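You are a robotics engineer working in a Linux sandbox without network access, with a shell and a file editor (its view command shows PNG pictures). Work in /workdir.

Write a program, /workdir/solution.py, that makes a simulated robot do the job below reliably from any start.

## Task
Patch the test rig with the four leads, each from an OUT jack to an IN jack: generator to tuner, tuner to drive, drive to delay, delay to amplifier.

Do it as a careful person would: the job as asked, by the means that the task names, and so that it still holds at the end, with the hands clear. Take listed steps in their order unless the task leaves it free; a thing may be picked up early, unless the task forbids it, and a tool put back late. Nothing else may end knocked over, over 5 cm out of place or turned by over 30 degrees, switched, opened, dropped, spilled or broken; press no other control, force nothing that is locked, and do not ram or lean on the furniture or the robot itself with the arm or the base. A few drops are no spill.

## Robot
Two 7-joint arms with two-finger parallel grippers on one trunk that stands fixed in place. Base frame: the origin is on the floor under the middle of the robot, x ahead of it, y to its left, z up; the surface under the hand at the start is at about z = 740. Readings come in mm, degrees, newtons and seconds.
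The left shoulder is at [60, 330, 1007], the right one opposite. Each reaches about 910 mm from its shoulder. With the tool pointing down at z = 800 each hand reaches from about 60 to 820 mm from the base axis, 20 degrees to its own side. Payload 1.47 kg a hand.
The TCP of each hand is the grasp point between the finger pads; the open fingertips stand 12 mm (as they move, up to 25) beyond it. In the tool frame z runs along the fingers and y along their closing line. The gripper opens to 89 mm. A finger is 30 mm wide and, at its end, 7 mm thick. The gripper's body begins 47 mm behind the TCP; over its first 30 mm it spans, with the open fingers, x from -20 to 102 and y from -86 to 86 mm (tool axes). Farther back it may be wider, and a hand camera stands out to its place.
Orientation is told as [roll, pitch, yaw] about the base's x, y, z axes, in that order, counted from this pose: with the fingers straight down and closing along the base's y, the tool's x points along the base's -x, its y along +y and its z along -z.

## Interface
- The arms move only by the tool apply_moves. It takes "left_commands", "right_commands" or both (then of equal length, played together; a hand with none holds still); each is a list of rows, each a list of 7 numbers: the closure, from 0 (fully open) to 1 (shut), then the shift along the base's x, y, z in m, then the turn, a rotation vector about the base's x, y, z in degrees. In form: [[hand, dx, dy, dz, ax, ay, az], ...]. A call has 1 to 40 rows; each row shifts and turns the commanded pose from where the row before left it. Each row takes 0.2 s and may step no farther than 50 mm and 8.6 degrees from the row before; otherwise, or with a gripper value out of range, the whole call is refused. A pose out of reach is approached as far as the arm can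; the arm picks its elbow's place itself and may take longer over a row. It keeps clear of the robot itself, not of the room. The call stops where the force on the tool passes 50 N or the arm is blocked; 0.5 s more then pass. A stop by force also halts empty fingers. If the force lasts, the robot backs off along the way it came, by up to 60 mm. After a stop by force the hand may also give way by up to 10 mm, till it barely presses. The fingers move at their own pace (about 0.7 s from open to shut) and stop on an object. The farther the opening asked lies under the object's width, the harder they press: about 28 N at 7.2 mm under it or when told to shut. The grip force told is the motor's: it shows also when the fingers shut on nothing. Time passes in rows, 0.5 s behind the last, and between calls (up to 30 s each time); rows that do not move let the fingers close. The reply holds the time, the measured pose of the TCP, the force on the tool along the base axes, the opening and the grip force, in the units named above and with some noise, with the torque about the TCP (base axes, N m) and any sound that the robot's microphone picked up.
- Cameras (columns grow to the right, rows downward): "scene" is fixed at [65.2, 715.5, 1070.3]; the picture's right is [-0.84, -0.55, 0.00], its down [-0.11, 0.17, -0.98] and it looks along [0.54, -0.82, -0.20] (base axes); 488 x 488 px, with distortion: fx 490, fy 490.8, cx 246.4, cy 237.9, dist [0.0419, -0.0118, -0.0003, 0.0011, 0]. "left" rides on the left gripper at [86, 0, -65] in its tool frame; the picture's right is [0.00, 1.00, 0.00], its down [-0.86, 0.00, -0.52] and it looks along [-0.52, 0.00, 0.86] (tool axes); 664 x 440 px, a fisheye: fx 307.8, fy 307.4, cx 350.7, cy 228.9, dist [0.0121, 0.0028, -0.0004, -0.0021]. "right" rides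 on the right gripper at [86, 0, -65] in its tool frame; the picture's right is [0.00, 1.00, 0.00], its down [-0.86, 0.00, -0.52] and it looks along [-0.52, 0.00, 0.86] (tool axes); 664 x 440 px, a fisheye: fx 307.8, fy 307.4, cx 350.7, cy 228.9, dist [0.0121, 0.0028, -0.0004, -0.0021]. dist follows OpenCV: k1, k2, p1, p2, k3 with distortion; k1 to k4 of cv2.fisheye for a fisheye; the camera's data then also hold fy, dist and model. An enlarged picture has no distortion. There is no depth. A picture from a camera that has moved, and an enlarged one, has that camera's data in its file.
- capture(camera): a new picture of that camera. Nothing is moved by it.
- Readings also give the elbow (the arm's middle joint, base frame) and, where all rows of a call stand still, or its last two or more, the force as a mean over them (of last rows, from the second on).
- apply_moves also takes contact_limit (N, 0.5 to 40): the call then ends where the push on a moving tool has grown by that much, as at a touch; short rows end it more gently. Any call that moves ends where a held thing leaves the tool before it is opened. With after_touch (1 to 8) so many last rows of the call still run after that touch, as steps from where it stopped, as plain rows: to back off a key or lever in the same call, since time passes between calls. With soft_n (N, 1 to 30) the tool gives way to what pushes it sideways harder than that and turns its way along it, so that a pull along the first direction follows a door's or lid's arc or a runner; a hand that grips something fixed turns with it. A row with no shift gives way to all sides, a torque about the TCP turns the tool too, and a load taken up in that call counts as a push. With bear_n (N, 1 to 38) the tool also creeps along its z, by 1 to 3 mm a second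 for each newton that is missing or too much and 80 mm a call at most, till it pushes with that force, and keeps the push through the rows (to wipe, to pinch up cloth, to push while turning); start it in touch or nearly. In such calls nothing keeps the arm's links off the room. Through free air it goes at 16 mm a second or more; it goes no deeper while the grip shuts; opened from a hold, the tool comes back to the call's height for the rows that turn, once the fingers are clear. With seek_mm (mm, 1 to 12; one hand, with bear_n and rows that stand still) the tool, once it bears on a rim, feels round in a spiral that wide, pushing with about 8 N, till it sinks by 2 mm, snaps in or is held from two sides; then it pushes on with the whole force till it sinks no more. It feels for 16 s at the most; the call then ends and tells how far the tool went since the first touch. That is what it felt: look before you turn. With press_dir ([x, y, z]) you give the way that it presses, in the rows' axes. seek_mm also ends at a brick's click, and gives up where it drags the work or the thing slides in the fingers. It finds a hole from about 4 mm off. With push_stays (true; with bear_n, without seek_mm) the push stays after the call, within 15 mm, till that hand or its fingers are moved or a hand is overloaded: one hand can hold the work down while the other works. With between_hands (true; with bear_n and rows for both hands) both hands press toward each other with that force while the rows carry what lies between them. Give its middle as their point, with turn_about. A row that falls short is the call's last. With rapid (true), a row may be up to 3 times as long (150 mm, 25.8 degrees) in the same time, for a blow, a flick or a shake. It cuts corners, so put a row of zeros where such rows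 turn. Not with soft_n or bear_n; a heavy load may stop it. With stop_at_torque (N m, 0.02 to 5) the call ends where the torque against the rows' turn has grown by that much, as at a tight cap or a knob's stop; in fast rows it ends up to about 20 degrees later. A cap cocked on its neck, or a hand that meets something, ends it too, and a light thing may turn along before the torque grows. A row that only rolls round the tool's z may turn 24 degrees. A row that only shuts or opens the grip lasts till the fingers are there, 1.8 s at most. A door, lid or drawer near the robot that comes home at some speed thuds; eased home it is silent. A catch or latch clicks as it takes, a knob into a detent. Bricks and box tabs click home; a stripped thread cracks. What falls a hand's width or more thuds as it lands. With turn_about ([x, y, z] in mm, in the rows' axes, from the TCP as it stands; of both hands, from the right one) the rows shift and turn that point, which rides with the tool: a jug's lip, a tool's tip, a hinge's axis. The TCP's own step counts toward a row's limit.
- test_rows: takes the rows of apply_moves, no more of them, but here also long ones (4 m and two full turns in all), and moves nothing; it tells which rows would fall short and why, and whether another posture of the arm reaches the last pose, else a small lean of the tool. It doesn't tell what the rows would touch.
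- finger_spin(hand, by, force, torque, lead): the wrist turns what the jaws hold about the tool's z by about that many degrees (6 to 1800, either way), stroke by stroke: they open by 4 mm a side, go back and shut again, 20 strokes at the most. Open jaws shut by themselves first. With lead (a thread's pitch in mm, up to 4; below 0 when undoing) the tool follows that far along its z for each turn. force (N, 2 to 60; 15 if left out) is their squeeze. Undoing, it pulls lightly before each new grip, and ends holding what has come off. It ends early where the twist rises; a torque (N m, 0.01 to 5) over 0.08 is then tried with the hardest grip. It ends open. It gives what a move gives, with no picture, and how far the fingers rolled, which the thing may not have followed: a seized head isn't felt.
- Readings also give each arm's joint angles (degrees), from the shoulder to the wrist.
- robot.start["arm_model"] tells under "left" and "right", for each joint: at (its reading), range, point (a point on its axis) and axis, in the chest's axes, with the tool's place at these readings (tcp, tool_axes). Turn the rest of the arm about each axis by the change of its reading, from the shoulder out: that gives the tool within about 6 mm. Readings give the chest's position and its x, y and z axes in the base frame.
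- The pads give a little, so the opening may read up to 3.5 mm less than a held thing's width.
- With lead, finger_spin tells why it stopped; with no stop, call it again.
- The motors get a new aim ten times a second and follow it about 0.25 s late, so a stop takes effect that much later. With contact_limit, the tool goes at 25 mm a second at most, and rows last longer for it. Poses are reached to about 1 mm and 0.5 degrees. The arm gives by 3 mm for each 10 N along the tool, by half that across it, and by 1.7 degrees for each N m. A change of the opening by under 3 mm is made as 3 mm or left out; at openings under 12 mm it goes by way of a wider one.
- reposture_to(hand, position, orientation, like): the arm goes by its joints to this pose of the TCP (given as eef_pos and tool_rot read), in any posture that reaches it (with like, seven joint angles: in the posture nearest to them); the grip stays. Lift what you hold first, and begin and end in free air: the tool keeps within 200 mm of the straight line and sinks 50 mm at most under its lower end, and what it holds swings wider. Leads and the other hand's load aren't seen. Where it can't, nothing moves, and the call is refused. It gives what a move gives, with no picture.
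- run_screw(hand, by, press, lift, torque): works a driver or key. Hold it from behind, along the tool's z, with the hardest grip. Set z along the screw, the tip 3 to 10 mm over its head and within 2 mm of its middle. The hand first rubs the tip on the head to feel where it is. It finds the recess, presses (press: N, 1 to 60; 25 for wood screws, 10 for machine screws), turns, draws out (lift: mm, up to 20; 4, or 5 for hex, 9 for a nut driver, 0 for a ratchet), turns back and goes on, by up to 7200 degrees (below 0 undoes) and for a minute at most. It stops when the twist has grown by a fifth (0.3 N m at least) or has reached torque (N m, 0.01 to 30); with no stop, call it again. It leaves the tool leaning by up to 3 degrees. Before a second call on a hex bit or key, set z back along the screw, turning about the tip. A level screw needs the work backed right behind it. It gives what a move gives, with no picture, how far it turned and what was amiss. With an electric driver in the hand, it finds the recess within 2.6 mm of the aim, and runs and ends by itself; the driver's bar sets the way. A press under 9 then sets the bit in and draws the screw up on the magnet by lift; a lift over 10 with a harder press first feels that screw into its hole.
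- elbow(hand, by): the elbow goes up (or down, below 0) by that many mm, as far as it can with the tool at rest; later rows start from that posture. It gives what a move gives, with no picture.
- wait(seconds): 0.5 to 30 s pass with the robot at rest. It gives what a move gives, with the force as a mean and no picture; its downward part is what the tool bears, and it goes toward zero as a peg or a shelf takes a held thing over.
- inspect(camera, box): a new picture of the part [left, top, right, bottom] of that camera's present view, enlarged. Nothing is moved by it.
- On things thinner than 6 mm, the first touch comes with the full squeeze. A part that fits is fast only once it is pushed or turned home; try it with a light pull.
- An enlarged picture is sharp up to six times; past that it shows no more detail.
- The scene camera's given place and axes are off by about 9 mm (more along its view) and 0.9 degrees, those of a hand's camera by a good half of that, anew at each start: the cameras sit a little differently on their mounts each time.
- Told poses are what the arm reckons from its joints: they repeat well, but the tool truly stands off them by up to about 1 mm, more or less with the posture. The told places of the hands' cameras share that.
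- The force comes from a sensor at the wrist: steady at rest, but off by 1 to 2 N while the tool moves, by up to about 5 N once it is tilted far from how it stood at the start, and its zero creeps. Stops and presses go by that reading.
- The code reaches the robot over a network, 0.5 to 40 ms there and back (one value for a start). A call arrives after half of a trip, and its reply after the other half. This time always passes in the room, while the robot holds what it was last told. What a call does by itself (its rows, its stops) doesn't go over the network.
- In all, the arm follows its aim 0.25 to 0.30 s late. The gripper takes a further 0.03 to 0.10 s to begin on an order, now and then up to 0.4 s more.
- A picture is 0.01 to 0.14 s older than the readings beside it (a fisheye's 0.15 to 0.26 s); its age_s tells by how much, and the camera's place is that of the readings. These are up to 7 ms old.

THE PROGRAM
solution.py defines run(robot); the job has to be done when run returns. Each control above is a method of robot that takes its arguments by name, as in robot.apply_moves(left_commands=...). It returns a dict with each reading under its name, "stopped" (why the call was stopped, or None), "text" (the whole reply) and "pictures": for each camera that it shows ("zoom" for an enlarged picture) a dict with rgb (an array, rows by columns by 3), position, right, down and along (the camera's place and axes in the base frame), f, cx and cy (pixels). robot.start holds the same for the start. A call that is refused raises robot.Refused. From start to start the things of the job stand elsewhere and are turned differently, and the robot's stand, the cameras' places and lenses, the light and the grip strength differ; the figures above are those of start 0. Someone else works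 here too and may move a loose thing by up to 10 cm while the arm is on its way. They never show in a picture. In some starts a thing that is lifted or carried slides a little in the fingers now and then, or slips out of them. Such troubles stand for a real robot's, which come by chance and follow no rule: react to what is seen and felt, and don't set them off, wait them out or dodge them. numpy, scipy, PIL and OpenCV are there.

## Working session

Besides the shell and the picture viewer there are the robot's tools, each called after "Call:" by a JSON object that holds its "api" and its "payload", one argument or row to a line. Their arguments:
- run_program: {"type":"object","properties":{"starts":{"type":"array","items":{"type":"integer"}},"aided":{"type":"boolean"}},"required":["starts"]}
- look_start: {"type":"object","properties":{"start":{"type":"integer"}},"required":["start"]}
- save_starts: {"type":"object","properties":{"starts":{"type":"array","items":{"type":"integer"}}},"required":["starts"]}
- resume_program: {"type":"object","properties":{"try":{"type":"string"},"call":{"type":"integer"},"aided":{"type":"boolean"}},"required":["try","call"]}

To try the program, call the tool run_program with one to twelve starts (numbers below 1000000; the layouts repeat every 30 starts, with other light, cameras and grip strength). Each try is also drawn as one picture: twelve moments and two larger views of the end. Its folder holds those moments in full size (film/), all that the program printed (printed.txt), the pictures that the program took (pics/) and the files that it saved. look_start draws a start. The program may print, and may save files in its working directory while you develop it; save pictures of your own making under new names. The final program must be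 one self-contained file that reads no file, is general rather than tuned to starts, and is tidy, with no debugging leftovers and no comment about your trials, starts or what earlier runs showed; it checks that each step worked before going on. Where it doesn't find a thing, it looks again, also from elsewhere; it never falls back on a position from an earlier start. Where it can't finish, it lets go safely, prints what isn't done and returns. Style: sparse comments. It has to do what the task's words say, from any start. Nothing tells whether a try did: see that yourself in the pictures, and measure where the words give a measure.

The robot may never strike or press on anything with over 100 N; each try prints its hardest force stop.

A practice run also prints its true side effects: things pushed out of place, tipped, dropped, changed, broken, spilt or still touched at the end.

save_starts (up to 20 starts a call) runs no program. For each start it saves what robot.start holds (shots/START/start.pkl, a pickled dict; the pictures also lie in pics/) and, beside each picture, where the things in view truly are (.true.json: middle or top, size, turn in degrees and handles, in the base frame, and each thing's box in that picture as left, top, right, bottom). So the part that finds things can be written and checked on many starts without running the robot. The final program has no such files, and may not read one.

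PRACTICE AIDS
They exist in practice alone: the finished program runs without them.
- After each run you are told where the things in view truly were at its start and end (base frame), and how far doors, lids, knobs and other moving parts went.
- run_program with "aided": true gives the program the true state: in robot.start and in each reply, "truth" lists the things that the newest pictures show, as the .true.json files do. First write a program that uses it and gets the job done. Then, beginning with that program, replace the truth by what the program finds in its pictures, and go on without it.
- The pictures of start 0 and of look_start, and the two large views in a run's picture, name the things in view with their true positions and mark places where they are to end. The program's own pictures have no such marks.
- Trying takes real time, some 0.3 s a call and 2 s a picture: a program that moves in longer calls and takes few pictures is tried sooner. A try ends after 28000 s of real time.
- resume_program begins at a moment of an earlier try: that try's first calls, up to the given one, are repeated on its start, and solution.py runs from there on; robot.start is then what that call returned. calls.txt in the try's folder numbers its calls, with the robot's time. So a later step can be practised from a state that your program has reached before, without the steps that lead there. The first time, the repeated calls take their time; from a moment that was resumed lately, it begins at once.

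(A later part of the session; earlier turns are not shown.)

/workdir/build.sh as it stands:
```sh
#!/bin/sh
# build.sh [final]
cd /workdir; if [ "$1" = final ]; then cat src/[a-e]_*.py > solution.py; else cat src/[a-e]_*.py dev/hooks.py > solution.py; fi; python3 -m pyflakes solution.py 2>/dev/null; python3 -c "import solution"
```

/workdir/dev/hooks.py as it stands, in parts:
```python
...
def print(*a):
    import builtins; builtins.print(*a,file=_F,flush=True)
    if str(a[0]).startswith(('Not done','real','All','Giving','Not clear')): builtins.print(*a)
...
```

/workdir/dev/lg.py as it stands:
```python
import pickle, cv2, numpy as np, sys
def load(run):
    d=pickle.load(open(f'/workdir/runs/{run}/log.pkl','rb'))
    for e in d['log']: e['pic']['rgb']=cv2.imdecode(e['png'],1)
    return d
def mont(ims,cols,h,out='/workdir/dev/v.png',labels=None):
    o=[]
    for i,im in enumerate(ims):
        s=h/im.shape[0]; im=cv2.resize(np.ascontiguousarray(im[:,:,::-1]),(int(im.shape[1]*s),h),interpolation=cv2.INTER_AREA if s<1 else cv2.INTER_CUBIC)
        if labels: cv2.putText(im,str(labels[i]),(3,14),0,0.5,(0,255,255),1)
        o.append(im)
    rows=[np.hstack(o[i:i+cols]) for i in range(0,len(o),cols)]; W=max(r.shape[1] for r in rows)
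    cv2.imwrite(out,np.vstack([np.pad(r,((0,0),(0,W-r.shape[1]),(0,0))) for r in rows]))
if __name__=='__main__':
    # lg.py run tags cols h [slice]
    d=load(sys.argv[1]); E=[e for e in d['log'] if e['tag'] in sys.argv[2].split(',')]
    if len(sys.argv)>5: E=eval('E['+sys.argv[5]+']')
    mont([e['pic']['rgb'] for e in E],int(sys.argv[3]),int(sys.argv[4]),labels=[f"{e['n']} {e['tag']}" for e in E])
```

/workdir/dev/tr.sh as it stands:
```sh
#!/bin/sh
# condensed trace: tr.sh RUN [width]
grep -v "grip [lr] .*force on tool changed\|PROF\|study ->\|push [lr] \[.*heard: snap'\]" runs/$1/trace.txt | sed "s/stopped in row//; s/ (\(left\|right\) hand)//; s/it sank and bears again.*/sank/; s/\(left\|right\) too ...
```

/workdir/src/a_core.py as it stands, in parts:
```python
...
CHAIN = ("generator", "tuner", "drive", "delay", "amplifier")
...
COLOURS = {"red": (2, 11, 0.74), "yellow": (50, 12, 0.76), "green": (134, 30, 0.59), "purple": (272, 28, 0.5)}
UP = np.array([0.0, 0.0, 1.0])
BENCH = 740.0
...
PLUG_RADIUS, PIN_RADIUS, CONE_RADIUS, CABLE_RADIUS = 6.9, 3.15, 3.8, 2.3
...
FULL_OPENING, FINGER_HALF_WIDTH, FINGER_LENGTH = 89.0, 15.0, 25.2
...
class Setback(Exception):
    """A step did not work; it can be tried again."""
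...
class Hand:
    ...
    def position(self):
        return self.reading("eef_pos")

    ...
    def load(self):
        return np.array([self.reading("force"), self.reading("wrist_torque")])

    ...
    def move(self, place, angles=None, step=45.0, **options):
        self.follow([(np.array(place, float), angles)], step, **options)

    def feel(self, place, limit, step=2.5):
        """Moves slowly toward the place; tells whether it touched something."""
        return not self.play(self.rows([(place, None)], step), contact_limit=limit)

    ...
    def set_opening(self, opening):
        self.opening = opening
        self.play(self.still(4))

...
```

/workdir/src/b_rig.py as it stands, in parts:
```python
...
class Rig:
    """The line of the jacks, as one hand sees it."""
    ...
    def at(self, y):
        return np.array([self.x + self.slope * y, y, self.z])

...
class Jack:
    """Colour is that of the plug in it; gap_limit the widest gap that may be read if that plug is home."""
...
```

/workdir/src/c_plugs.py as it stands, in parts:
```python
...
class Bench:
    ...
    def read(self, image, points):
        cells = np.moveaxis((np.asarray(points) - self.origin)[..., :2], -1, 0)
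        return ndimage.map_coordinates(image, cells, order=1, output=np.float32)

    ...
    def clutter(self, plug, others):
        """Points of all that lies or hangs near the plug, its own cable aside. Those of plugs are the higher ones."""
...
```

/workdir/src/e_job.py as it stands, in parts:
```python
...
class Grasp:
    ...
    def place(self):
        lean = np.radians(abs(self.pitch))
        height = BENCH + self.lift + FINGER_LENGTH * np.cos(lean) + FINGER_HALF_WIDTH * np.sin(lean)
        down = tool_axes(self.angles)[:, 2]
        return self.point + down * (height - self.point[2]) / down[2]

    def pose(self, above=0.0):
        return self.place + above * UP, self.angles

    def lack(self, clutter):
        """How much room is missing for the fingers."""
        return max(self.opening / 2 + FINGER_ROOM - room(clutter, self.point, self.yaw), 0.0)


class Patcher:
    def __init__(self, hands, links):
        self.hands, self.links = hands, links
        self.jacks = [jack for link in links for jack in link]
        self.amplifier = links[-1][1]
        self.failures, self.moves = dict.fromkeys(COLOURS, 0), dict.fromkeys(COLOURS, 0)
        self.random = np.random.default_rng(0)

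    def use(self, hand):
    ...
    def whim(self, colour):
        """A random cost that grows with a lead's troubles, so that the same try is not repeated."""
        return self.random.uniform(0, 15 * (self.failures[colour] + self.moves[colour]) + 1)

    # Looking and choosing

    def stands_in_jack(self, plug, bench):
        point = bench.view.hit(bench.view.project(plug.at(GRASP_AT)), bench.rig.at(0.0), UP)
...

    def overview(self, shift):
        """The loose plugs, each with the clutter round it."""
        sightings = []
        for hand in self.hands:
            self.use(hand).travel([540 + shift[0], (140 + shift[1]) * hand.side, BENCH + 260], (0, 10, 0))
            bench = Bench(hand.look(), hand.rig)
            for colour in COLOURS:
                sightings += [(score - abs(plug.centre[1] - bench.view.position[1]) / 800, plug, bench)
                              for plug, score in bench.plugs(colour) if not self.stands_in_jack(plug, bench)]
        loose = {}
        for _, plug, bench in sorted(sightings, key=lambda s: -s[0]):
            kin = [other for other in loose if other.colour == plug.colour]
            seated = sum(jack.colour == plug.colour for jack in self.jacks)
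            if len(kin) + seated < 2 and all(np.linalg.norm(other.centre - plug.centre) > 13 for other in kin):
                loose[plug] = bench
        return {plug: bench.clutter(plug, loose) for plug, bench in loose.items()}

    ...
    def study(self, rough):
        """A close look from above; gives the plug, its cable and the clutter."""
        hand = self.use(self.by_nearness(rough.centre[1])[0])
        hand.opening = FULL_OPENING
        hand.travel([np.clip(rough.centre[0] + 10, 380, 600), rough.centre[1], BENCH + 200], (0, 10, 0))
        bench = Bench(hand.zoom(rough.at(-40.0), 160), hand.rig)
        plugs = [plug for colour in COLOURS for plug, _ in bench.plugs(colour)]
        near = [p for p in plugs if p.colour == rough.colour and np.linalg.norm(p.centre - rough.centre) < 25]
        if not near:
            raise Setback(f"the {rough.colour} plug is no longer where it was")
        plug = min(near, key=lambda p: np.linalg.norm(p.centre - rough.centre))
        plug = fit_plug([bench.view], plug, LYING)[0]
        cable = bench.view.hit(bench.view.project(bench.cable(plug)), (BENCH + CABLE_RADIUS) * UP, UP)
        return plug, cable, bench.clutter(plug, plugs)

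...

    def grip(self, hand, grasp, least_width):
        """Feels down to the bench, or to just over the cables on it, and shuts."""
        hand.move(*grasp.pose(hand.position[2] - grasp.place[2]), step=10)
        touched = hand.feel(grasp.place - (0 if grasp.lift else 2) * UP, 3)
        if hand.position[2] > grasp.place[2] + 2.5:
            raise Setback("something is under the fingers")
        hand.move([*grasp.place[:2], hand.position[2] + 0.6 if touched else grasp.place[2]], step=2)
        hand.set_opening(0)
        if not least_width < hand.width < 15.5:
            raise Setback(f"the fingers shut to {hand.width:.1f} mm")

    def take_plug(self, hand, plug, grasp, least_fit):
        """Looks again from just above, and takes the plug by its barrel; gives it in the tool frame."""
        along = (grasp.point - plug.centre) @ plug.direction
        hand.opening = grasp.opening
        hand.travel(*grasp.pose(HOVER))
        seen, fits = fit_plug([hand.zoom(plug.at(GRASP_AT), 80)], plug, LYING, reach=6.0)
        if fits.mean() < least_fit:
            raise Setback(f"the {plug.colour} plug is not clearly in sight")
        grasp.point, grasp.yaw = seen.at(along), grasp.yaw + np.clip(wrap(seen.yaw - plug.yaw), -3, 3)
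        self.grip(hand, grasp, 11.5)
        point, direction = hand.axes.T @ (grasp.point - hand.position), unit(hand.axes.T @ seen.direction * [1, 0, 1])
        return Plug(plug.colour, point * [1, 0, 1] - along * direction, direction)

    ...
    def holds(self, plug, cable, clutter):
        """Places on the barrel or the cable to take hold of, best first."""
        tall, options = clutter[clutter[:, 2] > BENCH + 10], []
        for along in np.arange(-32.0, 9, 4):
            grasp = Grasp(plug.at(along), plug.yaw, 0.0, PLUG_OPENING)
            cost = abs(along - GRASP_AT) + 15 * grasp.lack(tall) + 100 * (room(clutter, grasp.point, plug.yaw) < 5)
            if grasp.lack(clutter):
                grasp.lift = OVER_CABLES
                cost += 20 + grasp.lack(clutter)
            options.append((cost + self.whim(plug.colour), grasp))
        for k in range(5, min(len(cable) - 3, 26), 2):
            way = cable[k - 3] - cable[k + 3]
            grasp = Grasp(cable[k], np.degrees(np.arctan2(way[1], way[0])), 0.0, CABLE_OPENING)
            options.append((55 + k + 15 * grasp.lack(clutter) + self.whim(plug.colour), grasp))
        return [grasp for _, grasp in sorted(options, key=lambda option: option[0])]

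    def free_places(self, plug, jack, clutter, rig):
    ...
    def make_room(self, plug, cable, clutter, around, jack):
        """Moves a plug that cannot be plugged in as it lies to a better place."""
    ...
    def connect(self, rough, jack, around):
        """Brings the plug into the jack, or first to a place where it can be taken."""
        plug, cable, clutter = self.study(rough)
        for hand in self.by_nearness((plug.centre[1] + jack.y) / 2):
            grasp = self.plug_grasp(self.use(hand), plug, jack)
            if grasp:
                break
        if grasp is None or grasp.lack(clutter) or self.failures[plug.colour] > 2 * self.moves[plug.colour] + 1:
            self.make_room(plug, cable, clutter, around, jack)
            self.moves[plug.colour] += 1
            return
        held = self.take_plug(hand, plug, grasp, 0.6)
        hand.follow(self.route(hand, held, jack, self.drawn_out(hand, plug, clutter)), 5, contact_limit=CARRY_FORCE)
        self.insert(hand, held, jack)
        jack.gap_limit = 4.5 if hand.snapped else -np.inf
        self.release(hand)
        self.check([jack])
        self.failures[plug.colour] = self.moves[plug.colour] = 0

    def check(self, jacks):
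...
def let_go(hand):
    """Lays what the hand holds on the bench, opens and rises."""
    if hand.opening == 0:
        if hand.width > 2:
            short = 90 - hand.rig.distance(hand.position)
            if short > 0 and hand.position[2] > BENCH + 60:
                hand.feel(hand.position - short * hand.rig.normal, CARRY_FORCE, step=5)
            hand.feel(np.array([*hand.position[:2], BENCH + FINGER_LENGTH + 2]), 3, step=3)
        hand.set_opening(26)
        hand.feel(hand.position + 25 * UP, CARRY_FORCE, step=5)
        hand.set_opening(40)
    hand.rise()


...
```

View /workdir/dev/v.png

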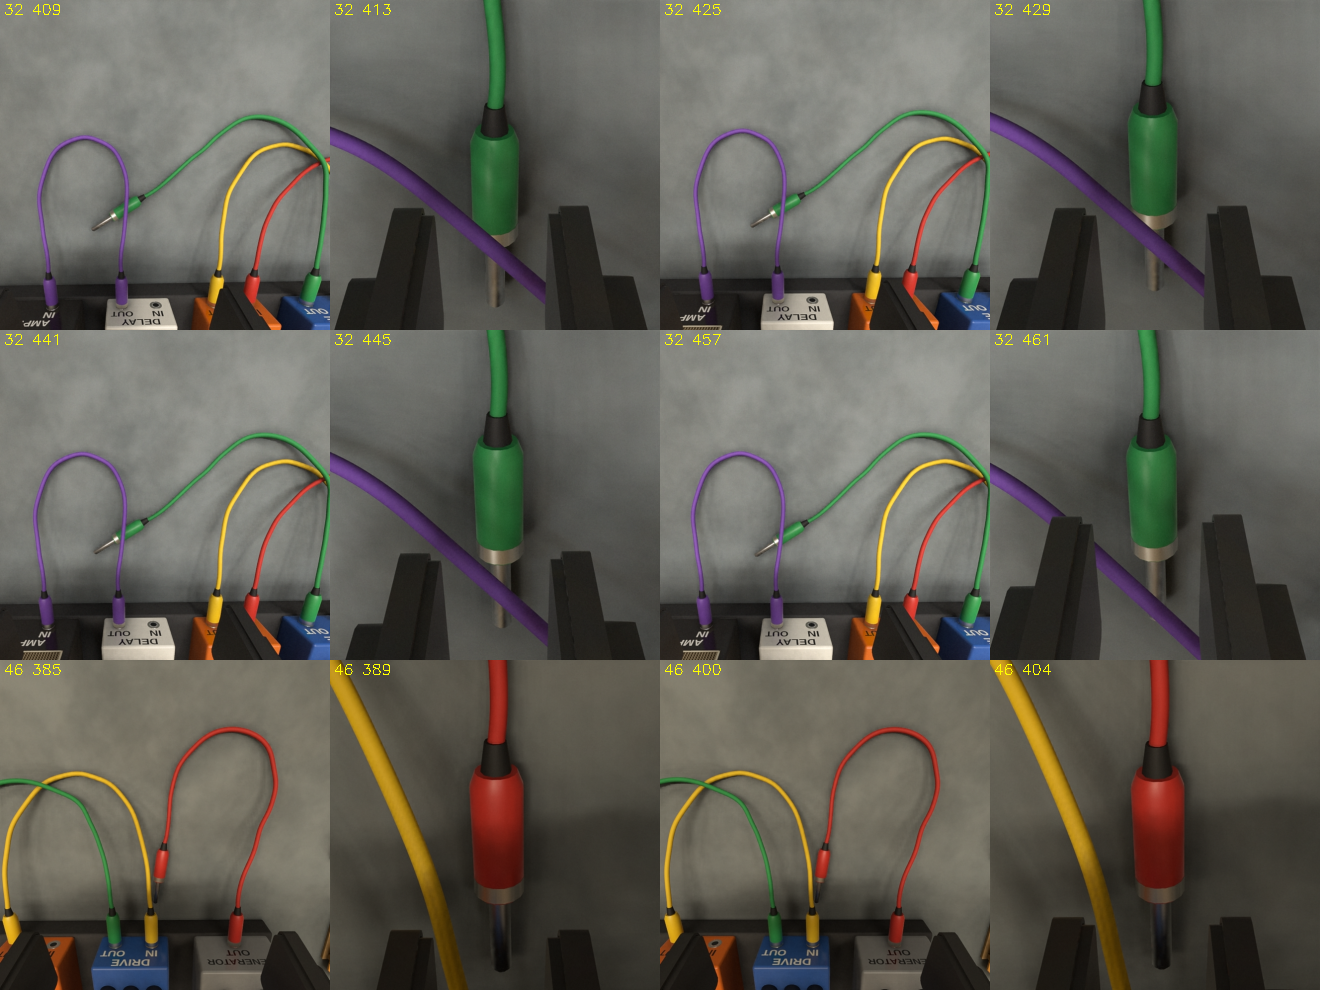

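```bash
cd /workdir && cat > solution.py <<'E'
def run(robot):
    t=lambda r:[l for l in r['text'].split('\n') if not l.startswith('right')]
    print(t(robot.start))
    print(t(robot.wait(seconds=1)))
    print(t(robot.apply_moves(left_commands=[[1,0,0,0,0,0,0]]*3)))
E
```

```text
(no output)
```

Call:
{"api": "resume_program", "payload": {
  "try": "020_start44",
  "call": 348
}}

```text
start 44: the program ran to its end; ended at 591 s after 2 calls; force stops 0; side effects: red patch a is still touched; red patch a does not stay where it was left; picture: runs/021_start44/film.png
truly, at the start (base frame, mm): red patch lead middle [485.0, 157.0, 745.0]; red plug middle [596.0, 216.0, 747.0], turned -79.0 degrees; red plug middle [606.0, 145.0, 747.0], turned -79.0 degrees; yellow patch lead middle [505.0, 65.0, 744.0]; yellow plug middle [629.0, 66.0, 747.0], turned -104.0 degrees; yellow plug middle [610.0, -1.0, 747.0], turned -106.0 degrees; green patch lead middle [465.0, -73.0, 743.0]; green plug middle [587.0, -58.0, 747.0], turned -99.0 degrees; green plug middle [576.0, -127.0, 747.0], turned -99.0 degrees; purple patch lead middle [479.0, -203.0, 743.0]; purple plug middle [600.0, -181.0, 747.0], turned -96.0 degrees; purple plug middle [593.0, -251.0, 747.0], turned -96.0 degrees; cedar brace middle [520.0, 341.0, 745.0], turned 0.0 degrees; cedar brace middle [520.0, 383.0, 745.0], turned 0.0 degrees; cedar brace middle [600.0, 341.0, 745.0], turned 0.0 degrees; finger brace middle [520.0, 425.0, 746.0], turned 0.0 degrees
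truly, at the end (base frame, mm): red patch lead middle [526.0, 161.0, 758.0]; red plug middle [648.0, 214.0, 788.0], turned -91.0 degrees; red plug middle [626.0, 147.0, 747.0], turned -60.0 degrees; yellow patch lead middle [580.0, 61.0, 764.0]; yellow plug middle [692.0, 130.0, 788.0], turned -90.0 degrees; yellow plug middle [692.0, -18.0, 788.0], turned -90.0 degrees; green patch lead middle [581.0, 4.0, 767.0]; green plug middle [692.0, 90.0, 788.0], turned -90.0 degrees; green plug middle [692.0, -86.0, 788.0], turned -90.0 degrees; purple patch lead middle [577.0, -165.0, 765.0]; purple plug middle [692.0, -126.0, 788.0], turned -90.0 degrees; purple plug middle [692.0, -208.0, 788.0], turned -90.0 degrees; cedar brace middle [600.0, 341.0, 745.0], turned 0.0 degrees; cedar brace middle [520.0, 341.0, 745.0], turned 0.0 degrees; cedar brace middle [600.0, 383.0, 745.0], turned 0.0 degrees; bridge plate middle [720.0, 375.0, 755.0], turned -90.0 degrees
['time: 587.9', 'left_eef_pos: [633.1, 222.9, 806.7]', 'left_tool_rot: [0.0, -9.9, -0.3]', 'left_force: [0.4, 0.3, -0.5]', 'left_mean force: [0.11, -2.05, -0.14]', 'left_wrist_torque: [-0.01, 0.06, 0.0]', 'left_grip_width: 14.0', 'left_gripper_force: 27.5', 'left_joint angles: [-34.4, 41.0, 51.4, 107.8, -49.3, 44.0, -137.3]', 'left_elbow: [262.2, 419.0, 1207.1]', "left joints allow a turn about the tool's z of: [40.0, -360.0]", 'chest position: [-0.1, 0.2, 1007.1]', 'chest axes: [[1.0, 0.0, 0.0], [0.0, 1.0, -0.0002], [0.0, 0.0002, 1.0]]']
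['time: 589.4', 'left_eef_pos: [632.0, 212.1, 809.6]', 'left_tool_rot: [-0.4, -10.2, -0.9]', 'left_force: [-0.8, -8.4, 1.2]', 'left_mean force: [-0.04, -2.37, -0.04]', 'left_wrist_torque: [-0.04, -0.08, -0.02]', 'left_grip_width: 14.0', 'left_gripper_force: 27.6', 'left_joint angles: [-33.9, 40.9, 51.9, 107.8, -49.3, 43.9, -137.1]', 'left_elbow: [263.2, 415.9, 1207.0]', 'chest position: [-0.1, -0.3, 1007.1]', 'chest axes: [[1.0, -0.0001, 0.0001], [0.0001, 1.0, 0.0003], [-0.0001, -0.0003, 1.0]]']
['time: 590.7', 'left_eef_pos: [632.2, 214.1, 808.9]', 'left_tool_rot: [-0.3, -10.1, -0.8]', 'left_force: [-0.1, -7.4, 0.9]', 'left_mean force: [-0.11, -2.1, -0.29]', 'left_wrist_torque: [-0.13, 0.0, -0.06]', 'left_grip_width: 14.0', 'left_gripper_force: 27.7', 'left_joint angles: [-33.9, 40.9, 51.8, 107.8, -49.3, 44.0, -137.1]', 'left_elbow: [263.0, 417.1, 1207.1]', "left joints allow a turn about the tool's z of: [40.0, -360.0]", 'chest position: [-0.1, -0.2, 1007.1]', 'chest axes: [[1.0, 0.0, 0.0], [0.0, 1.0, 0.0002], [0.0, -0.0002, 1.0]]']
```

```bash
cd /workdir && cat > solution.py <<'E'
def run(robot):
    def t(r,l=''): print(l,r['time'],r['left_eef_pos'],r['left_force'],r['left_joint angles'])
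    for i in range(8): t(robot.wait(seconds=0.5+0.13*i))
    t(robot.wait(seconds=10))
    for i in range(4): t(robot.wait(seconds=0.5+0.13*i))
    t(robot.elbow(hand='left',by=-40),'elbow')
    for i in range(5): t(robot.wait(seconds=0.5+0.13*i))
E
```

```text
(no output)
```

Call:
{"api": "resume_program", "payload": {
  "try": "020_start44",
  "call": 348
}}

```text
start 44: the program ran to its end; ended at 622 s after 19 calls; force stops 0; side effects: red patch a is still touched; picture: runs/022_start44/film.png
truly, at the start (base frame, mm): red patch lead middle [485.0, 157.0, 745.0]; red plug middle [596.0, 216.0, 747.0], turned -79.0 degrees; red plug middle [606.0, 145.0, 747.0], turned -79.0 degrees; yellow patch lead middle [505.0, 65.0, 744.0]; yellow plug middle [629.0, 66.0, 747.0], turned -104.0 degrees; yellow plug middle [610.0, -1.0, 747.0], turned -106.0 degrees; green patch lead middle [465.0, -73.0, 743.0]; green plug middle [587.0, -58.0, 747.0], turned -99.0 degrees; green plug middle [576.0, -127.0, 747.0], turned -99.0 degrees; purple patch lead middle [479.0, -203.0, 743.0]; purple plug middle [600.0, -181.0, 747.0], turned -96.0 degrees; purple plug middle [593.0, -251.0, 747.0], turned -96.0 degrees; cedar brace middle [520.0, 341.0, 745.0], turned 0.0 degrees; cedar brace middle [520.0, 383.0, 745.0], turned 0.0 degrees; cedar brace middle [600.0, 341.0, 745.0], turned 0.0 degrees; finger brace middle [520.0, 425.0, 746.0], turned 0.0 degrees
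truly, at the end (base frame, mm): red patch lead middle [526.0, 164.0, 758.0]; red plug middle [649.0, 222.0, 786.0], turned -90.0 degrees; red plug middle [627.0, 145.0, 747.0], turned -61.0 degrees; yellow patch lead middle [580.0, 61.0, 764.0]; yellow plug middle [692.0, 130.0, 788.0], turned -90.0 degrees; yellow plug middle [692.0, -18.0, 788.0], turned -90.0 degrees; green patch lead middle [581.0, 4.0, 767.0]; green plug middle [692.0, 90.0, 788.0], turned -90.0 degrees; green plug middle [692.0, -86.0, 788.0], turned -90.0 degrees; purple patch lead middle [577.0, -165.0, 765.0]; purple plug middle [692.0, -126.0, 788.0], turned -90.0 degrees; purple plug middle [692.0, -208.0, 788.0], turned -90.0 degrees; cedar brace middle [600.0, 341.0, 745.0], turned 0.0 degrees; cedar brace middle [520.0, 341.0, 745.0], turned 0.0 degrees; cedar brace middle [600.0, 383.0, 745.0], turned 0.0 degrees; bridge plate middle [720.0, 375.0, 755.0], turned -90.0 degrees
 588.9 [632.5, 216.4, 808.5] [0.0, -6.6, 0.2] [-34.0, 41.0, 51.7, 107.8, -49.3, 44.0, -137.2]
 590.0 [632.5, 220.1, 807.4] [-0.2, 1.1, -0.7] [-33.9, 40.8, 51.3, 107.8, -49.6, 44.2, -136.9]
 591.3 [632.4, 219.8, 807.4] [-0.1, 0.2, -0.6] [-33.9, 40.8, 51.3, 107.8, -49.6, 44.2, -136.9]
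 592.8 [633.2, 223.0, 806.6] [0.1, 1.1, -0.7] [-34.2, 40.9, 51.3, 107.8, -49.4, 44.1, -137.1]
 594.3 [631.8, 212.3, 809.3] [-0.4, -6.5, 0.9] [-33.8, 40.9, 51.8, 107.8, -49.4, 44.0, -137.0]
 595.9 [632.8, 217.4, 808.2] [-0.5, -5.6, 0.3] [-34.1, 41.0, 51.6, 107.8, -49.3, 43.9, -137.2]
 597.7 [631.7, 213.1, 809.2] [0.1, -3.3, 0.3] [-33.8, 40.9, 51.8, 107.8, -49.4, 44.1, -137.0]
 599.6 [632.8, 221.3, 807.1] [0.4, -0.7, 0.3] [-34.2, 40.9, 51.4, 107.8, -49.4, 44.1, -137.1]
 610.1 [632.7, 221.7, 807.1] [0.4, 1.0, -0.2] [-34.0, 40.8, 51.2, 107.8, -49.5, 44.2, -136.9]
 611.1 [632.5, 215.6, 808.6] [0.3, -6.6, 0.3] [-34.0, 41.0, 51.7, 107.8, -49.3, 43.9, -137.2]
 612.2 [632.9, 222.0, 806.9] [0.2, 0.5, -0.1] [-34.1, 40.9, 51.3, 107.8, -49.5, 44.1, -137.1]
 613.5 [631.9, 216.3, 808.3] [-0.6, -0.8, -0.4] [-33.8, 40.8, 51.5, 107.8, -49.5, 44.2, -136.9]
 614.9 [632.9, 219.1, 807.9] [0.0, -3.3, -0.1] [-34.1, 40.9, 51.5, 107.8, -49.4, 44.0, -137.1]
elbow 616.0 [632.4, 220.4, 807.1] [0.0, 0.0, -0.3] [-42.6, 51.4, 64.8, 106.4, -63.5, 53.7, -130.3]
 617.0 [632.7, 220.8, 806.9] [0.7, -2.7, -0.8] [-42.8, 51.5, 64.8, 106.4, -63.4, 53.6, -130.5]
 618.1 [632.9, 220.9, 807.2] [0.7, 0.5, -0.6] [-42.6, 51.4, 64.7, 106.3, -63.4, 53.7, -130.4]
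 619.4 [633.0, 221.3, 806.7] [0.1, 0.0, -0.4] [-42.7, 51.5, 64.8, 106.3, -63.3, 53.6, -130.5]
 620.8 [633.0, 221.2, 807.0] [-0.2, 0.6, -0.8] [-42.6, 51.4, 64.7, 106.3, -63.4, 53.7, -130.4]
 622.3 [633.0, 221.1, 807.0] [-0.3, 1.2, -0.3] [-42.6, 51.4, 64.7, 106.3, -63.4, 53.7, -130.4]
```

```bash
cd /workdir && cat > dev/shake.py <<'E'
import pickle,glob,sys,numpy as np
np.set_printoptions(precision=1,suppress=True,linewidth=200)
R=[]
for p in sorted(glob.glob('/workdir/runs/0[12]*/log.pkl')):
    if p.split('/')[-2]<sys.argv[1]: continue
    d=pickle.load(open(p,'rb'))
    for e in d['log']:
        r=e['read'];h=e['hand']
        if h+'_mean force' in r:
            R.append((np.linalg.norm(np.array(r[h+'_force'])-r[h+'_mean force']),p.split('/')[-2],e['n'],e['tag'],h,np.array(r[h+'_joint angles']).round(),np.array(r[h+'_eef_pos']).round(),np.array(r[h+'_force'])))
print(len(R),np.percentile([r[0] for r in R],[50,90,99]))
for r in sorted(R,key=lambda r:-r[0])[:15]: print(*r)
print()
for r in [r for r in R if r[3]=='insert' and r[4]=='left' and r[6][1]>200][:25]: print('%.1f'%r[0],*r[1:])
E
python3 dev/shake.py 016
```

```text
1231 [0.5 0.8 1. ]
1.3757179943578555 020_start43 25 sweep_rig left [-42.  17.  67. 130. -78.  28. -93.] [559. 119. 890.] [-0.3 -1.6 -1.9]
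1.2692123541787639 020_start47 23 sweep_rig left [-16.  32.  60. 116. -81.  46. -85.] [560.   0. 881.] [0.1 1.  0.2]
1.2376186811776881 016_start31 307 study right [  27.   19.  -15.   97.    7.   75. -170.] [ 563. -199.  940.] [-0.5 -0.8 -0.3]
1.1356936206565573 016_start31 301 overview right [  25.   16.   -6.   90.    5.   84. -162.] [ 540. -140. 1000.] [ 0.2 -0.4  0.2]
1.1303981599418853 017_start40 301 overview right [ -10.   19.   36.   90.   -7.   83. -153.] [ 540. -140.  999.] [0.1 0.9 0.4]
1.084665847162157 017_start38 4 see_fingers right [  78.  -29.  -56.  151.  -27.   54. -135.] [ 349. -200.  860.] [ 0.1 -0.4  0.1]
1.084665847162157 017_start38 5 see_fingers right [  78.  -29.  -56.  151.  -27.   54. -135.] [ 349. -200.  860.] [ 0.1 -0.4  0.1]
1.0812030336620408 017_start36 79 overview right [  56.   21.  -43.   89.   16.   86. -170.] [ 541. -141. 1000.] [ 0.5 -0.1  0.5]
1.0629205050237764 020_start32 186 study right [ -57.   37.   72.   96.  -33.   83. -159.] [ 570. -351.  940.] [0.2 0.4 0.5]
1.0480935072788116 020_start44 540 overview right [ -32.   32.   70.   89.  -24.   88. -141.] [ 540. -140.  999.] [ 0.1 -0.2 -0.2]
1.0282995672468214 016_start34 16 see_fingers left [  60.  -21.  -37.  152.  -14.   50. -146.] [350. 200. 861.] [-0.2  0.   0.2]
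1.0282995672468214 016_start34 17 see_fingers left [  60.  -21.  -37.  152.  -14.   50. -146.] [350. 200. 861.] [-0.2  0.   0.2]
1.020735029280371 017_start36 4 see_fingers right [  81.  -30.  -58.  151.  -28.   55. -134.] [ 350. -200.  860.] [-0.4 -0.3  0. ]
1.020735029280371 017_start36 5 see_fingers right [  81.  -30.  -58.  151.  -28.   55. -134.] [ 350. -200.  860.] [-0.4 -0.3  0. ]
1.011632344283238 020_start43 280 overview right [ -32.   32.   69.   89.  -24.   88. -141.] [ 540. -140. 1000.] [-0.3  0.   0.2]

0.3 016_start31 178 insert left [  17.   27.   -6.  112.    1.   32. -168.] [630. 220. 809.] [ 0.6 -0.1 -0.2]
0.2 016_start34 583 insert left [  16.   27.   -5.  111.    0.   32. -169.] [634. 220. 810.] [ 0.4 -0.3  0.3]
0.3 017_start36 220 insert left [  19.   27.   -8.  112.    2.   32. -169.] [631. 220. 809.] [-0.2 -0.1 -0.3]
0.3 017_start37 90 insert left [  27.   28.  -17.  112.   10.   32. -176.] [630. 229. 809.] [ 0.2 -0.4 -0.1]
0.2 017_start37 192 insert left [ -49.   42.   56.  111.  -52.   44. -145.] [630. 318. 809.] [ 0.3 -0.3  0. ]
0.2 017_start38 92 insert left [  15.   27.   -5.  112.    1.   32. -170.] [631. 231. 809.] [-0.2  0.  -0.4]
0.1 017_start38 191 insert left [ -25.   28.   27.  114.  -23.   32. -163.] [631. 320. 808.] [-0.6  0.3 -0.5]
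0.0 017_start39 91 insert left [  18.   27.   -7.  112.    2.   32. -170.] [631. 219. 809.] [ 0.5 -0.3 -0.2]
0.1 017_start40 366 insert left [   4.   26.    2.  114.   -4.   31. -171.] [631. 270. 810.] [0.  0.1 0.3]
0.1 020_start41 198 insert left [ -35.   42.   53.  107.  -51.   46. -136.] [634. 218. 807.] [ 0.2 -0.3 -0.2]
0.1 020_start43 191 insert left [ -36.   42.   54.  108.  -51.   45. -135.] [631. 221. 810.] [ 0.1 -0.7 -0.7]
0.1 020_start44 372 insert left [ -35.   41.   52.  108.  -50.   44. -137.] [631. 221. 807.] [-0.2 -0.2 -0.4]
0.1 020_start46 344 insert left [ -41.   40.   52.  110.  -48.   43. -142.] [631. 268. 810.] [-0.7 -0.1 -0.4]
0.2 020_start47 98 insert left [ -34.   41.   52.  108.  -49.   44. -137.] [632. 219. 809.] [ 0.3  0.4 -0.2]
```

```bash
cd /workdir && cp -r src dev/src_ctx3 && python3 - <<'E'
import re
p='src/e_job.py'; s=open(p).read()
s=s.replace('''        self.failures, self.moves = dict.fromkeys(COLOURS, 0), dict.fromkeys(COLOURS, 0)
''','''        self.failures, self.moves = dict.fromkeys(COLOURS, 0), dict.fromkeys(COLOURS, 0)
        self.bumps = []
''')
s=s.replace('''        """A random cost that grows with a lead's troubles, so that the same try is not repeated."""
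        return self.random.uniform(0, 15 * (self.failures[colour] + self.moves[colour]) + 1)
''','''        """A random cost that grows with a lead's troubles, so that the same try is not repeated."""
        return self.random.uniform(0, 15 * (self.failures[colour] + self.moves[colour]) + 1)

    def bumps_near(self, point):
        return sum(np.linalg.norm((point - bump)[:2]) < 18 for bump in self.bumps)
''')
old=s[s.index('    def grip(self'):s.index('    def take_plug(')]
new='''    def part_cables(self, hand, grasp):
        """Passes hanging cables with the fingers together, spreads them aside and goes on down."""
        hand.move(hand.position + 8 * UP, step=5)
        hand.set_opening(4)
        if not hand.feel(grasp.place + (2 * PLUG_RADIUS + 4 - grasp.lift) * UP, 3):
            hand.set_opening(grasp.opening)
            hand.feel(grasp.place, 10)

    def grip(self, hand, grasp, least_width):
        """Feels down to the bench, or to just over the cables on it, and shuts."""
        hand.move(*grasp.pose(hand.position[2] - grasp.place[2]), step=10)
        touched = hand.feel(grasp.place - (0 if grasp.lift else 2) * UP, 3)
        if hand.position[2] > grasp.place[2] + 20:
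            self.part_cables(hand, grasp)
        if hand.position[2] > grasp.place[2] + 2.5:
            self.bumps.append(grasp.point)
            raise Setback("something is under the fingers")
        hand.move([*grasp.place[:2], hand.position[2] + 0.6 if touched else grasp.place[2]], step=2)
        hand.set_opening(0)
        if not least_width < hand.width < 15.5:
            raise Setback(f"the fingers shut to {hand.width:.1f} mm")

'''
s=s.replace(old,new)
s=s.replace('''            options.append((cost + self.whim(plug.colour), grasp))
        for k''','''            options.append((cost, grasp))
        for k''')
s=s.replace('''            options.append((55 + k + 15 * grasp.lack(clutter) + self.whim(plug.colour), grasp))
        return [grasp for _, grasp in sorted(options, key=lambda option: option[0])]
''','''            options.append((55 + k + 15 * grasp.lack(clutter), grasp))
        options.sort(key=lambda option: option[0] + 50 * self.bumps_near(option[1].point) + self.whim(plug.colour))
        return [grasp for _, grasp in options]
''')
s=s.replace('''        if grasp is None or grasp.lack(clutter) or self.failures[plug.colour] > 2 * self.moves[plug.colour] + 1:
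            self.make_room(plug, cable, clutter, around, jack)
            self.moves[plug.colour] += 1
            return
''','''        if grasp is None or grasp.lack(clutter) or self.bumps_near(grasp.point) or self.failures[plug.colour] % 3 == 2:
            self.make_room(plug, cable, clutter, around, jack)
            self.moves[plug.colour] += 1
            self.failures[plug.colour], self.bumps = 0, []
            return
''')
s=s.replace('''        self.failures[plug.colour] = self.moves[plug.colour] = 0
''','''        self.failures[plug.colour] = self.moves[plug.colour] = 0
''')
s=s.replace('''            hand.feel(np.array([*hand.position[:2], BENCH + FINGER_LENGTH + 2]), 3, step=3)
''','''            bottom = np.array([*hand.position[:2], BENCH + FINGER_LENGTH + 2])
            if hand.feel(bottom, 3, step=3) and hand.position[2] > bottom[2] + 15:
                hand.feel(bottom, 6, step=3)
''')
open(p,'w').write(s)
E
cat > dev/resume.py <<'E'
# resume.py RUN name=colour ... : builds solution.py that goes on from a moment of RUN
import sys,pickle,re,subprocess
run=sys.argv[1]; d=pickle.load(open(f'/workdir/runs/{run}/log.pkl','rb'))
subprocess.run(['/workdir/build.sh'])
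tr=open(f'/workdir/runs/{run}/trace.txt').read()
ys={m[0]:float(m[1]) for m in re.findall(r'(\w+ (?:IN|OUT))@(-?\d+)',tr)}
call=int(sys.argv[2]); seated={}
last=None
for l in tr.split('\n'):
    m=re.match(r'\[(\d+)\] choose -> \((\w+)\[.* (\w+ (?:IN|OUT))@',l)
    if m: last=(m[3],m[2])
    m=re.match(r'\[(\d+)\] gap',l)
    if m and int(m[1])<=call and last and last[0] in l: seated[last[0]]=last[1]
print(seated)
open('/workdir/solution.py','a').write(f'''

_MOUNT={ {k:v.tolist() for k,v in d['mount'].items()} }
_RIG={ {k:tuple(map(float,v)) for k,v in d['rig'].items()} }
def survey(hands):
    for h in hands: h.mount=np.array(_MOUNT[h.name]); h.rig=Rig(*_RIG[h.name])
    ys={ys}; seated={seated}
    J=lambda n:Jack(n,ys[n],seated.get(n),n in seated,4.5 if n in seated else -np.inf)
    return [[J(a+' OUT'),J(b+' IN')] for a,b in zip(CHAIN,CHAIN[1:])]
_run2=run
class _R:
    def __init__(s,r):
        s.r=r; s.start=dict(r.wait(seconds=0.5)); s.start['pictures']={{h:r.capture(camera=h)['pictures'][h] for h in('left','right')}}
    def __getattr__(s,k): return getattr(s.r,k)
def run(robot): _run2(_R(robot))
''')
E
python3 dev/resume.py 020_start44 405; sed -n 400,412p runs/020_start44/calls.txt
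```

```text
{'tuner OUT': 'yellow', 'drive IN': 'yellow', 'drive OUT': 'green', 'delay IN': 'green', 'delay OUT': 'purple', 'amplifier IN': 'purple', 'generator OUT': 'red'}
400 672.9 s apply_moves
401 674.8 s apply_moves
402 676.0 s apply_moves
403 676.0 s inspect
404 679.7 s apply_moves
405 681.8 s apply_moves
406 681.9 s capture
407 684.4 s apply_moves
408 686.6 s apply_moves
409 686.6 s capture
410 688.4 s apply_moves
411 688.4 s inspect
412 689.0 s test_rows
```

Call:
{"api": "resume_program", "payload": {
  "try": "020_start44",
  "call": 404,
  "aided": true
}}

```text
start 44: the program ran to its end; ended at 1012 s after 197 calls; force stops 0; side effects: none; picture: runs/023_start44/film.png
truly, at the start (base frame, mm): red patch lead middle [485.0, 157.0, 745.0]; red plug middle [596.0, 216.0, 747.0], turned -79.0 degrees; red plug middle [606.0, 145.0, 747.0], turned -79.0 degrees; yellow patch lead middle [505.0, 65.0, 744.0]; yellow plug middle [629.0, 66.0, 747.0], turned -104.0 degrees; yellow plug middle [610.0, -1.0, 747.0], turned -106.0 degrees; green patch lead middle [465.0, -73.0, 743.0]; green plug middle [587.0, -58.0, 747.0], turned -99.0 degrees; green plug middle [576.0, -127.0, 747.0], turned -99.0 degrees; purple patch lead middle [479.0, -203.0, 743.0]; purple plug middle [600.0, -181.0, 747.0], turned -96.0 degrees; purple plug middle [593.0, -251.0, 747.0], turned -96.0 degrees; cedar brace middle [520.0, 341.0, 745.0], turned 0.0 degrees; cedar brace middle [520.0, 383.0, 745.0], turned 0.0 degrees; cedar brace middle [600.0, 341.0, 745.0], turned 0.0 degrees; finger brace middle [520.0, 425.0, 746.0], turned 0.0 degrees
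truly, at the end (base frame, mm): red patch lead middle [585.0, 117.0, 770.0]; red plug middle [692.0, 220.0, 788.0], turned -90.0 degrees; red plug middle [692.0, 22.0, 788.0], turned -91.0 degrees; yellow patch lead middle [581.0, 59.0, 764.0]; yellow plug middle [692.0, 130.0, 788.0], turned -90.0 degrees; yellow plug middle [692.0, -18.0, 788.0], turned -90.0 degrees; green patch lead middle [581.0, -1.0, 766.0]; green plug middle [692.0, 90.0, 788.0], turned -90.0 degrees; green plug middle [692.0, -86.0, 788.0], turned -90.0 degrees; purple patch lead middle [577.0, -165.0, 765.0]; purple plug middle [692.0, -126.0, 788.0], turned -90.0 degrees; purple plug middle [692.0, -208.0, 788.0], turned -90.0 degrees; cedar brace middle [520.0, 383.0, 745.0], turned 0.0 degrees; cedar brace middle [520.0, 341.0, 745.0], turned 0.0 degrees; finger brace middle [520.0, 425.0, 746.0], turned 0.0 degrees; finger brace middle [520.0, 465.0, 746.0], turned 0.0 degrees
All four leads are patched.
real 387 calls 194
```

```bash
cd /workdir && sh dev/tr.sh 023_start44 200 | grep -v nominal; grep "grip l\|part_cables" runs/023_start44/trace.txt | cut -c1-120; python3 dev/lg.py 023_start44 study,take_plug,take_cable 4 330
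```

```text
[5] overview -> r[642 114]y5r13
[5] choose -> (red[642. 113.5]y5 tuner IN@23)
[9] carry l red[641. 112.9]y5 along -12 G[629.1 111.9]y5o20 lift 4.8 to G[612.8 27.9]y5o0
 [18] part_cables l [629.1 110.9 776.2] [-0.2 -0.4 4.2] F [-1.2 -1.1 2. ] w 19.2 [' 5: TOUCH
Trying again: something is under the fingers
[25] overview -> r[652 104]y-10r22
[25] choose -> (red[651.8 103.9]y-10 tuner IN@23)
[29] carry l red[650.3 104.2]y-11 along 4 G[654.2 103.5]y-11o20 lift 4.8 to G[628.7 19.5]y-11o0
 [36] part_cables l [655. 103.9 817.8] [ -0.1 -0.1 -10.5] F [0.2 0. 0.5] w 3.6 [' 6: TOUCH
Trying again: something is under the fingers
[43] overview -> r[652 103]y-15r21
[43] choose -> (red[651.6 102.6]y-15 tuner IN@23)
[47] carry l red[650. 104.3]y-11 along -20 G[630.4 108.2]y-11o20 lift 0.0 to G[604.8 32.3]y0o0
Trying again: something is under the fingers
[63] overview -> r[652 103]y-15r23
[63] choose -> (red[651.6 102.9]y-15 tuner IN@23)
[67] carry l red[650.7 103.5]y-12 along 0 G[650.7 103.5]y-12o20 lift 4.8 to G[624.8 19.5]y-12o0
 [74] part_cables l [651.8 104.2 817.2] [ 0.1 0.1 -12.1] F [-0.3 0.1 0.8] w 3.6 [' 6: TOUCH
Trying again: something is under the fingers
[81] overview -> r[652 103]y-15r23
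[81] choose -> (red[651.6 102.6]y-15 tuner IN@23)
[85] carry l red[650.7 103.6]y-12 along -136 G[519.1 140. 742.3]y-40o14 lift 0.0 to G[457.5 191. 742.3]y-40o0
[103] overview -> r[560 97]y-60r8
[103] choose -> (red[560. 97.]y-60 tuner IN@23)
[108] carry l red[559.6 98.1]y-61 along 8 G[563.5 91.1]y119o20 lift 0.0 to G[511.7 118.1]y150o0
[126] overview -> r[505 121]y-75r40
[126] choose -> (red[505.1 121.5]y-75 tuner IN@23)
[167] push r depth 30.7 snap [ -0.2 -11.5 -0.3] n 23 peak 23 side 4 snapat ['30.6'] back [-11.1 3.7 -4.7] F [-2.5 -0.5 -0.7] 
 [173] reposture right [ -89. 48. 113. 106. -43. 95. -151.]
[175] gap l tuner IN@23 -> -0.9
[178] gap r amplifier IN@-206 -> 0.5
[180] gap r delay OUT@-125 -> 0.7
[182] gap r delay IN@-85 -> 0.5
[184] gap r tuner OUT@-17 -> 0.7
[187] gap l tuner IN@23 -> -1.1
[189] gap l drive OUT@90 -> -0.1
[191] gap l drive IN@130 -> 0.2
[193] gap l generator OUT@220 -> 0.0
All four leads are patched.
real 387 calls 194
  [13] grip l [630.1 111.7 810.6] [ 0.1 -0.2  4.5] F [-0.4  0.   2.6] w 20.0 ['stopped in row 11 (left hand): force on t
  [18] part_cables l [629.1 110.9 776.2] [-0.2 -0.4  4.2] F [-1.2 -1.1  2. ] w 19.2 ['stopped in row 5 (left hand): forc
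  [33] grip l [655.3 104.2 819.4] [ -0.1  -0.1 -10.5] F [-0.3  0.6  0.9] w 19.6 ['stopped in row 7 (left hand): force on
  [36] part_cables l [655.  103.9 817.8] [ -0.1  -0.1 -10.5] F [0.2 0.  0.5] w 3.6 ['stopped in row 6 (left hand): force
  [51] grip l [631.8 107.6 809.9] [  0.   -0.2 -10.3] F [-0.6  0.5  2.3] w 19.6 ['stopped in row 9 (left hand): force on
  [71] grip l [651.3 104.5 818.7] [  0.1   0.1 -12.1] F [0.1 0.7 1.1] w 19.6 ['stopped in row 7 (left hand): force on to
  [74] part_cables l [651.8 104.2 817.2] [  0.1   0.1 -12.1] F [-0.3  0.1  0.8] w 3.6 ['stopped in row 6 (left hand): fo
  [89] grip l [518.8 139.1 765. ] [  0.    0.1 -39.6] F [ 0.2 -0.3  0.4] w 14.4 ['stopped in row 25 (left hand): force o
  [112] grip l [563.7  92.4 765. ] [  0.2   0.  121.9] F [ 0.3 -0.4  0.2] w 19.6 ['stopped in row 26 (left hand): force 
```

View /workdir/dev/v.png

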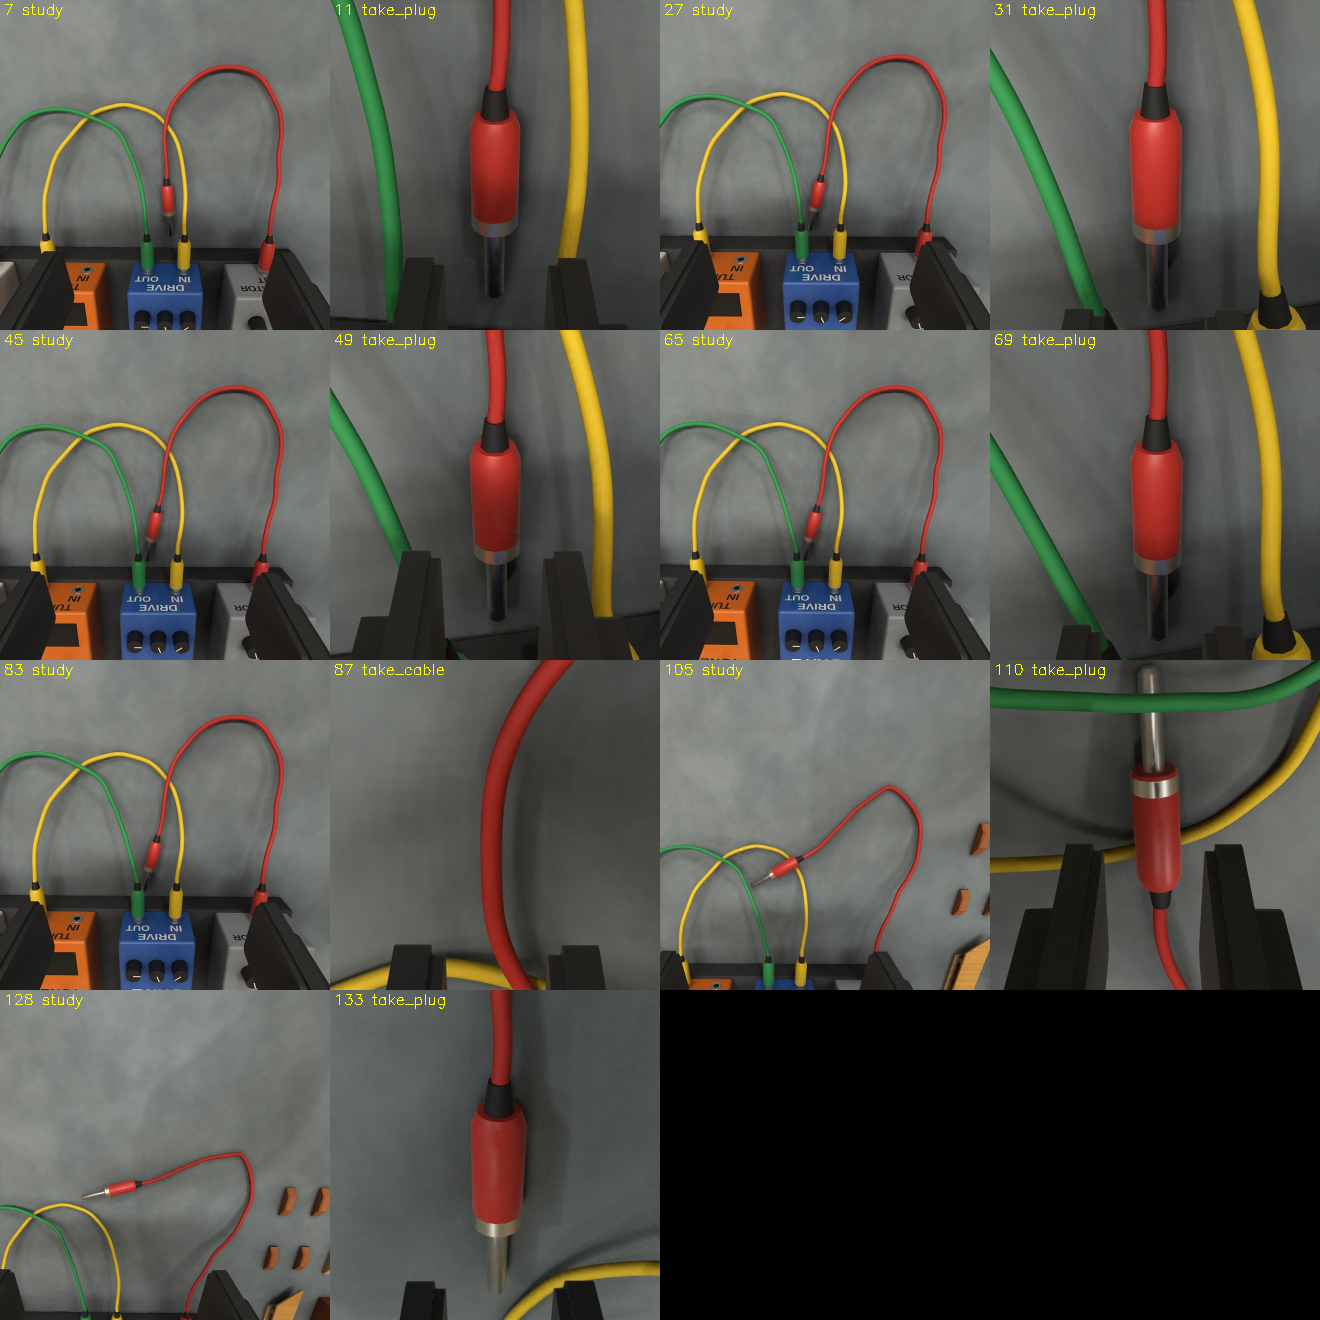

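```bash
cd /workdir && python3 - <<'E'
p='src/e_job.py'; s=open(p).read()
old=s[s.index('    def part_cables(self'):s.index('    def grip(self')]
s=s.replace(old,'')
s=s.replace('''        if hand.position[2] > grasp.place[2] + 20:
            self.part_cables(hand, grasp)
''','')
s=s.replace('''    def overview(self, shift):''','''    def clutter(self, bench, plug, others):
        """What the picture shows round a plug, and the plugs in the jacks with the stiff ends of their cables."""
        rig = bench.rig
        ends = [rig.at(jack.y + aside) - out * rig.normal
                for jack in self.jacks if jack.colour for out in range(0, 80, 4) for aside in (-4, 0, 4)]
        return np.array([*bench.clutter(plug, others), *ends]).reshape(-1, 3)

    def overview(self, shift):''')
s=s.replace("return {plug: bench.clutter(plug, loose) for","return {plug: self.clutter(bench, plug, loose) for")
s=s.replace("return plug, cable, bench.clutter(plug, plugs)","return plug, cable, self.clutter(bench, plug, plugs)")
open(p,'w').write(s)
E
grep -n "clutter" src/e_job.py | head -40; ./build.sh
```

```text
24:    def lack(self, clutter):
26:        return max(self.opening / 2 + FINGER_ROOM - room(clutter, self.point, self.yaw), 0.0)
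71:    def clutter(self, bench, plug, others):
76:        return np.array([*bench.clutter(plug, others), *ends]).reshape(-1, 3)
79:        """The loose plugs, each with the clutter round it."""
93:        return {plug: self.clutter(bench, plug, loose) for plug, bench in loose.items()}
109:        blocked = {plug: Grasp(plug.at(GRASP_AT), plug.yaw, PITCH, PLUG_OPENING).lack(clutter) > 0
110:                   for plug, clutter in loose.items()}
127:        """A close look from above; gives the plug, its cable and the clutter."""
139:        return plug, cable, self.clutter(bench, plug, plugs)
181:    def holds(self, plug, cable, clutter):
183:        tall, options = clutter[clutter[:, 2] > BENCH + 10], []
186:            cost = abs(along - GRASP_AT) + 15 * grasp.lack(tall) + 100 * (room(clutter, grasp.point, plug.yaw) < 5)
187:            if grasp.lack(clutter):
189:                cost += 20 + grasp.lack(clutter)
194:            options.append((55 + k + 15 * grasp.lack(clutter), grasp))
198:    def free_places(self, plug, jack, clutter, rig):
207:                cost = (3 * max(34 - room(clutter, goal.at(GRASP_AT), yaw, 28), 0) + 0.3 * abs(wrap(yaw - plug.yaw))
212:    def ways_to_move(self, plug, cable, clutter, places):
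214:        for hold in self.holds(plug, cable, clutter)[:8]:
223:    def make_room(self, plug, cable, clutter, around, jack):
225:        places = self.free_places(plug, jack, np.r_[clutter, around], self.hands[0].rig)
228:            for (hold, goal), flip in itertools.product(self.ways_to_move(plug, cable, clutter, places), (0, 180)):
233:                    return self.carry(hand, plug, clutter, start, end)
236:    def carry(self, hand, plug, clutter, start, end):
239:            drawn = self.drawn_out(hand, plug, clutter)
247:    def drawn_out(self, hand, plug, clutter):
249:        crossed = room(clutter, plug.at(22.0), plug.yaw) < 8
380:        plug, cable, clutter = self.study(rough)
385:        if grasp is None or grasp.lack(clutter) or self.bumps_near(grasp.point) or self.failures[plug.colour] % 3 == 2:
386:            self.make_room(plug, cable, clutter, around, jack)
391:        hand.follow(self.route(hand, held, jack, self.drawn_out(hand, plug, clutter)), 5, contact_limit=CARRY_FORCE)
```

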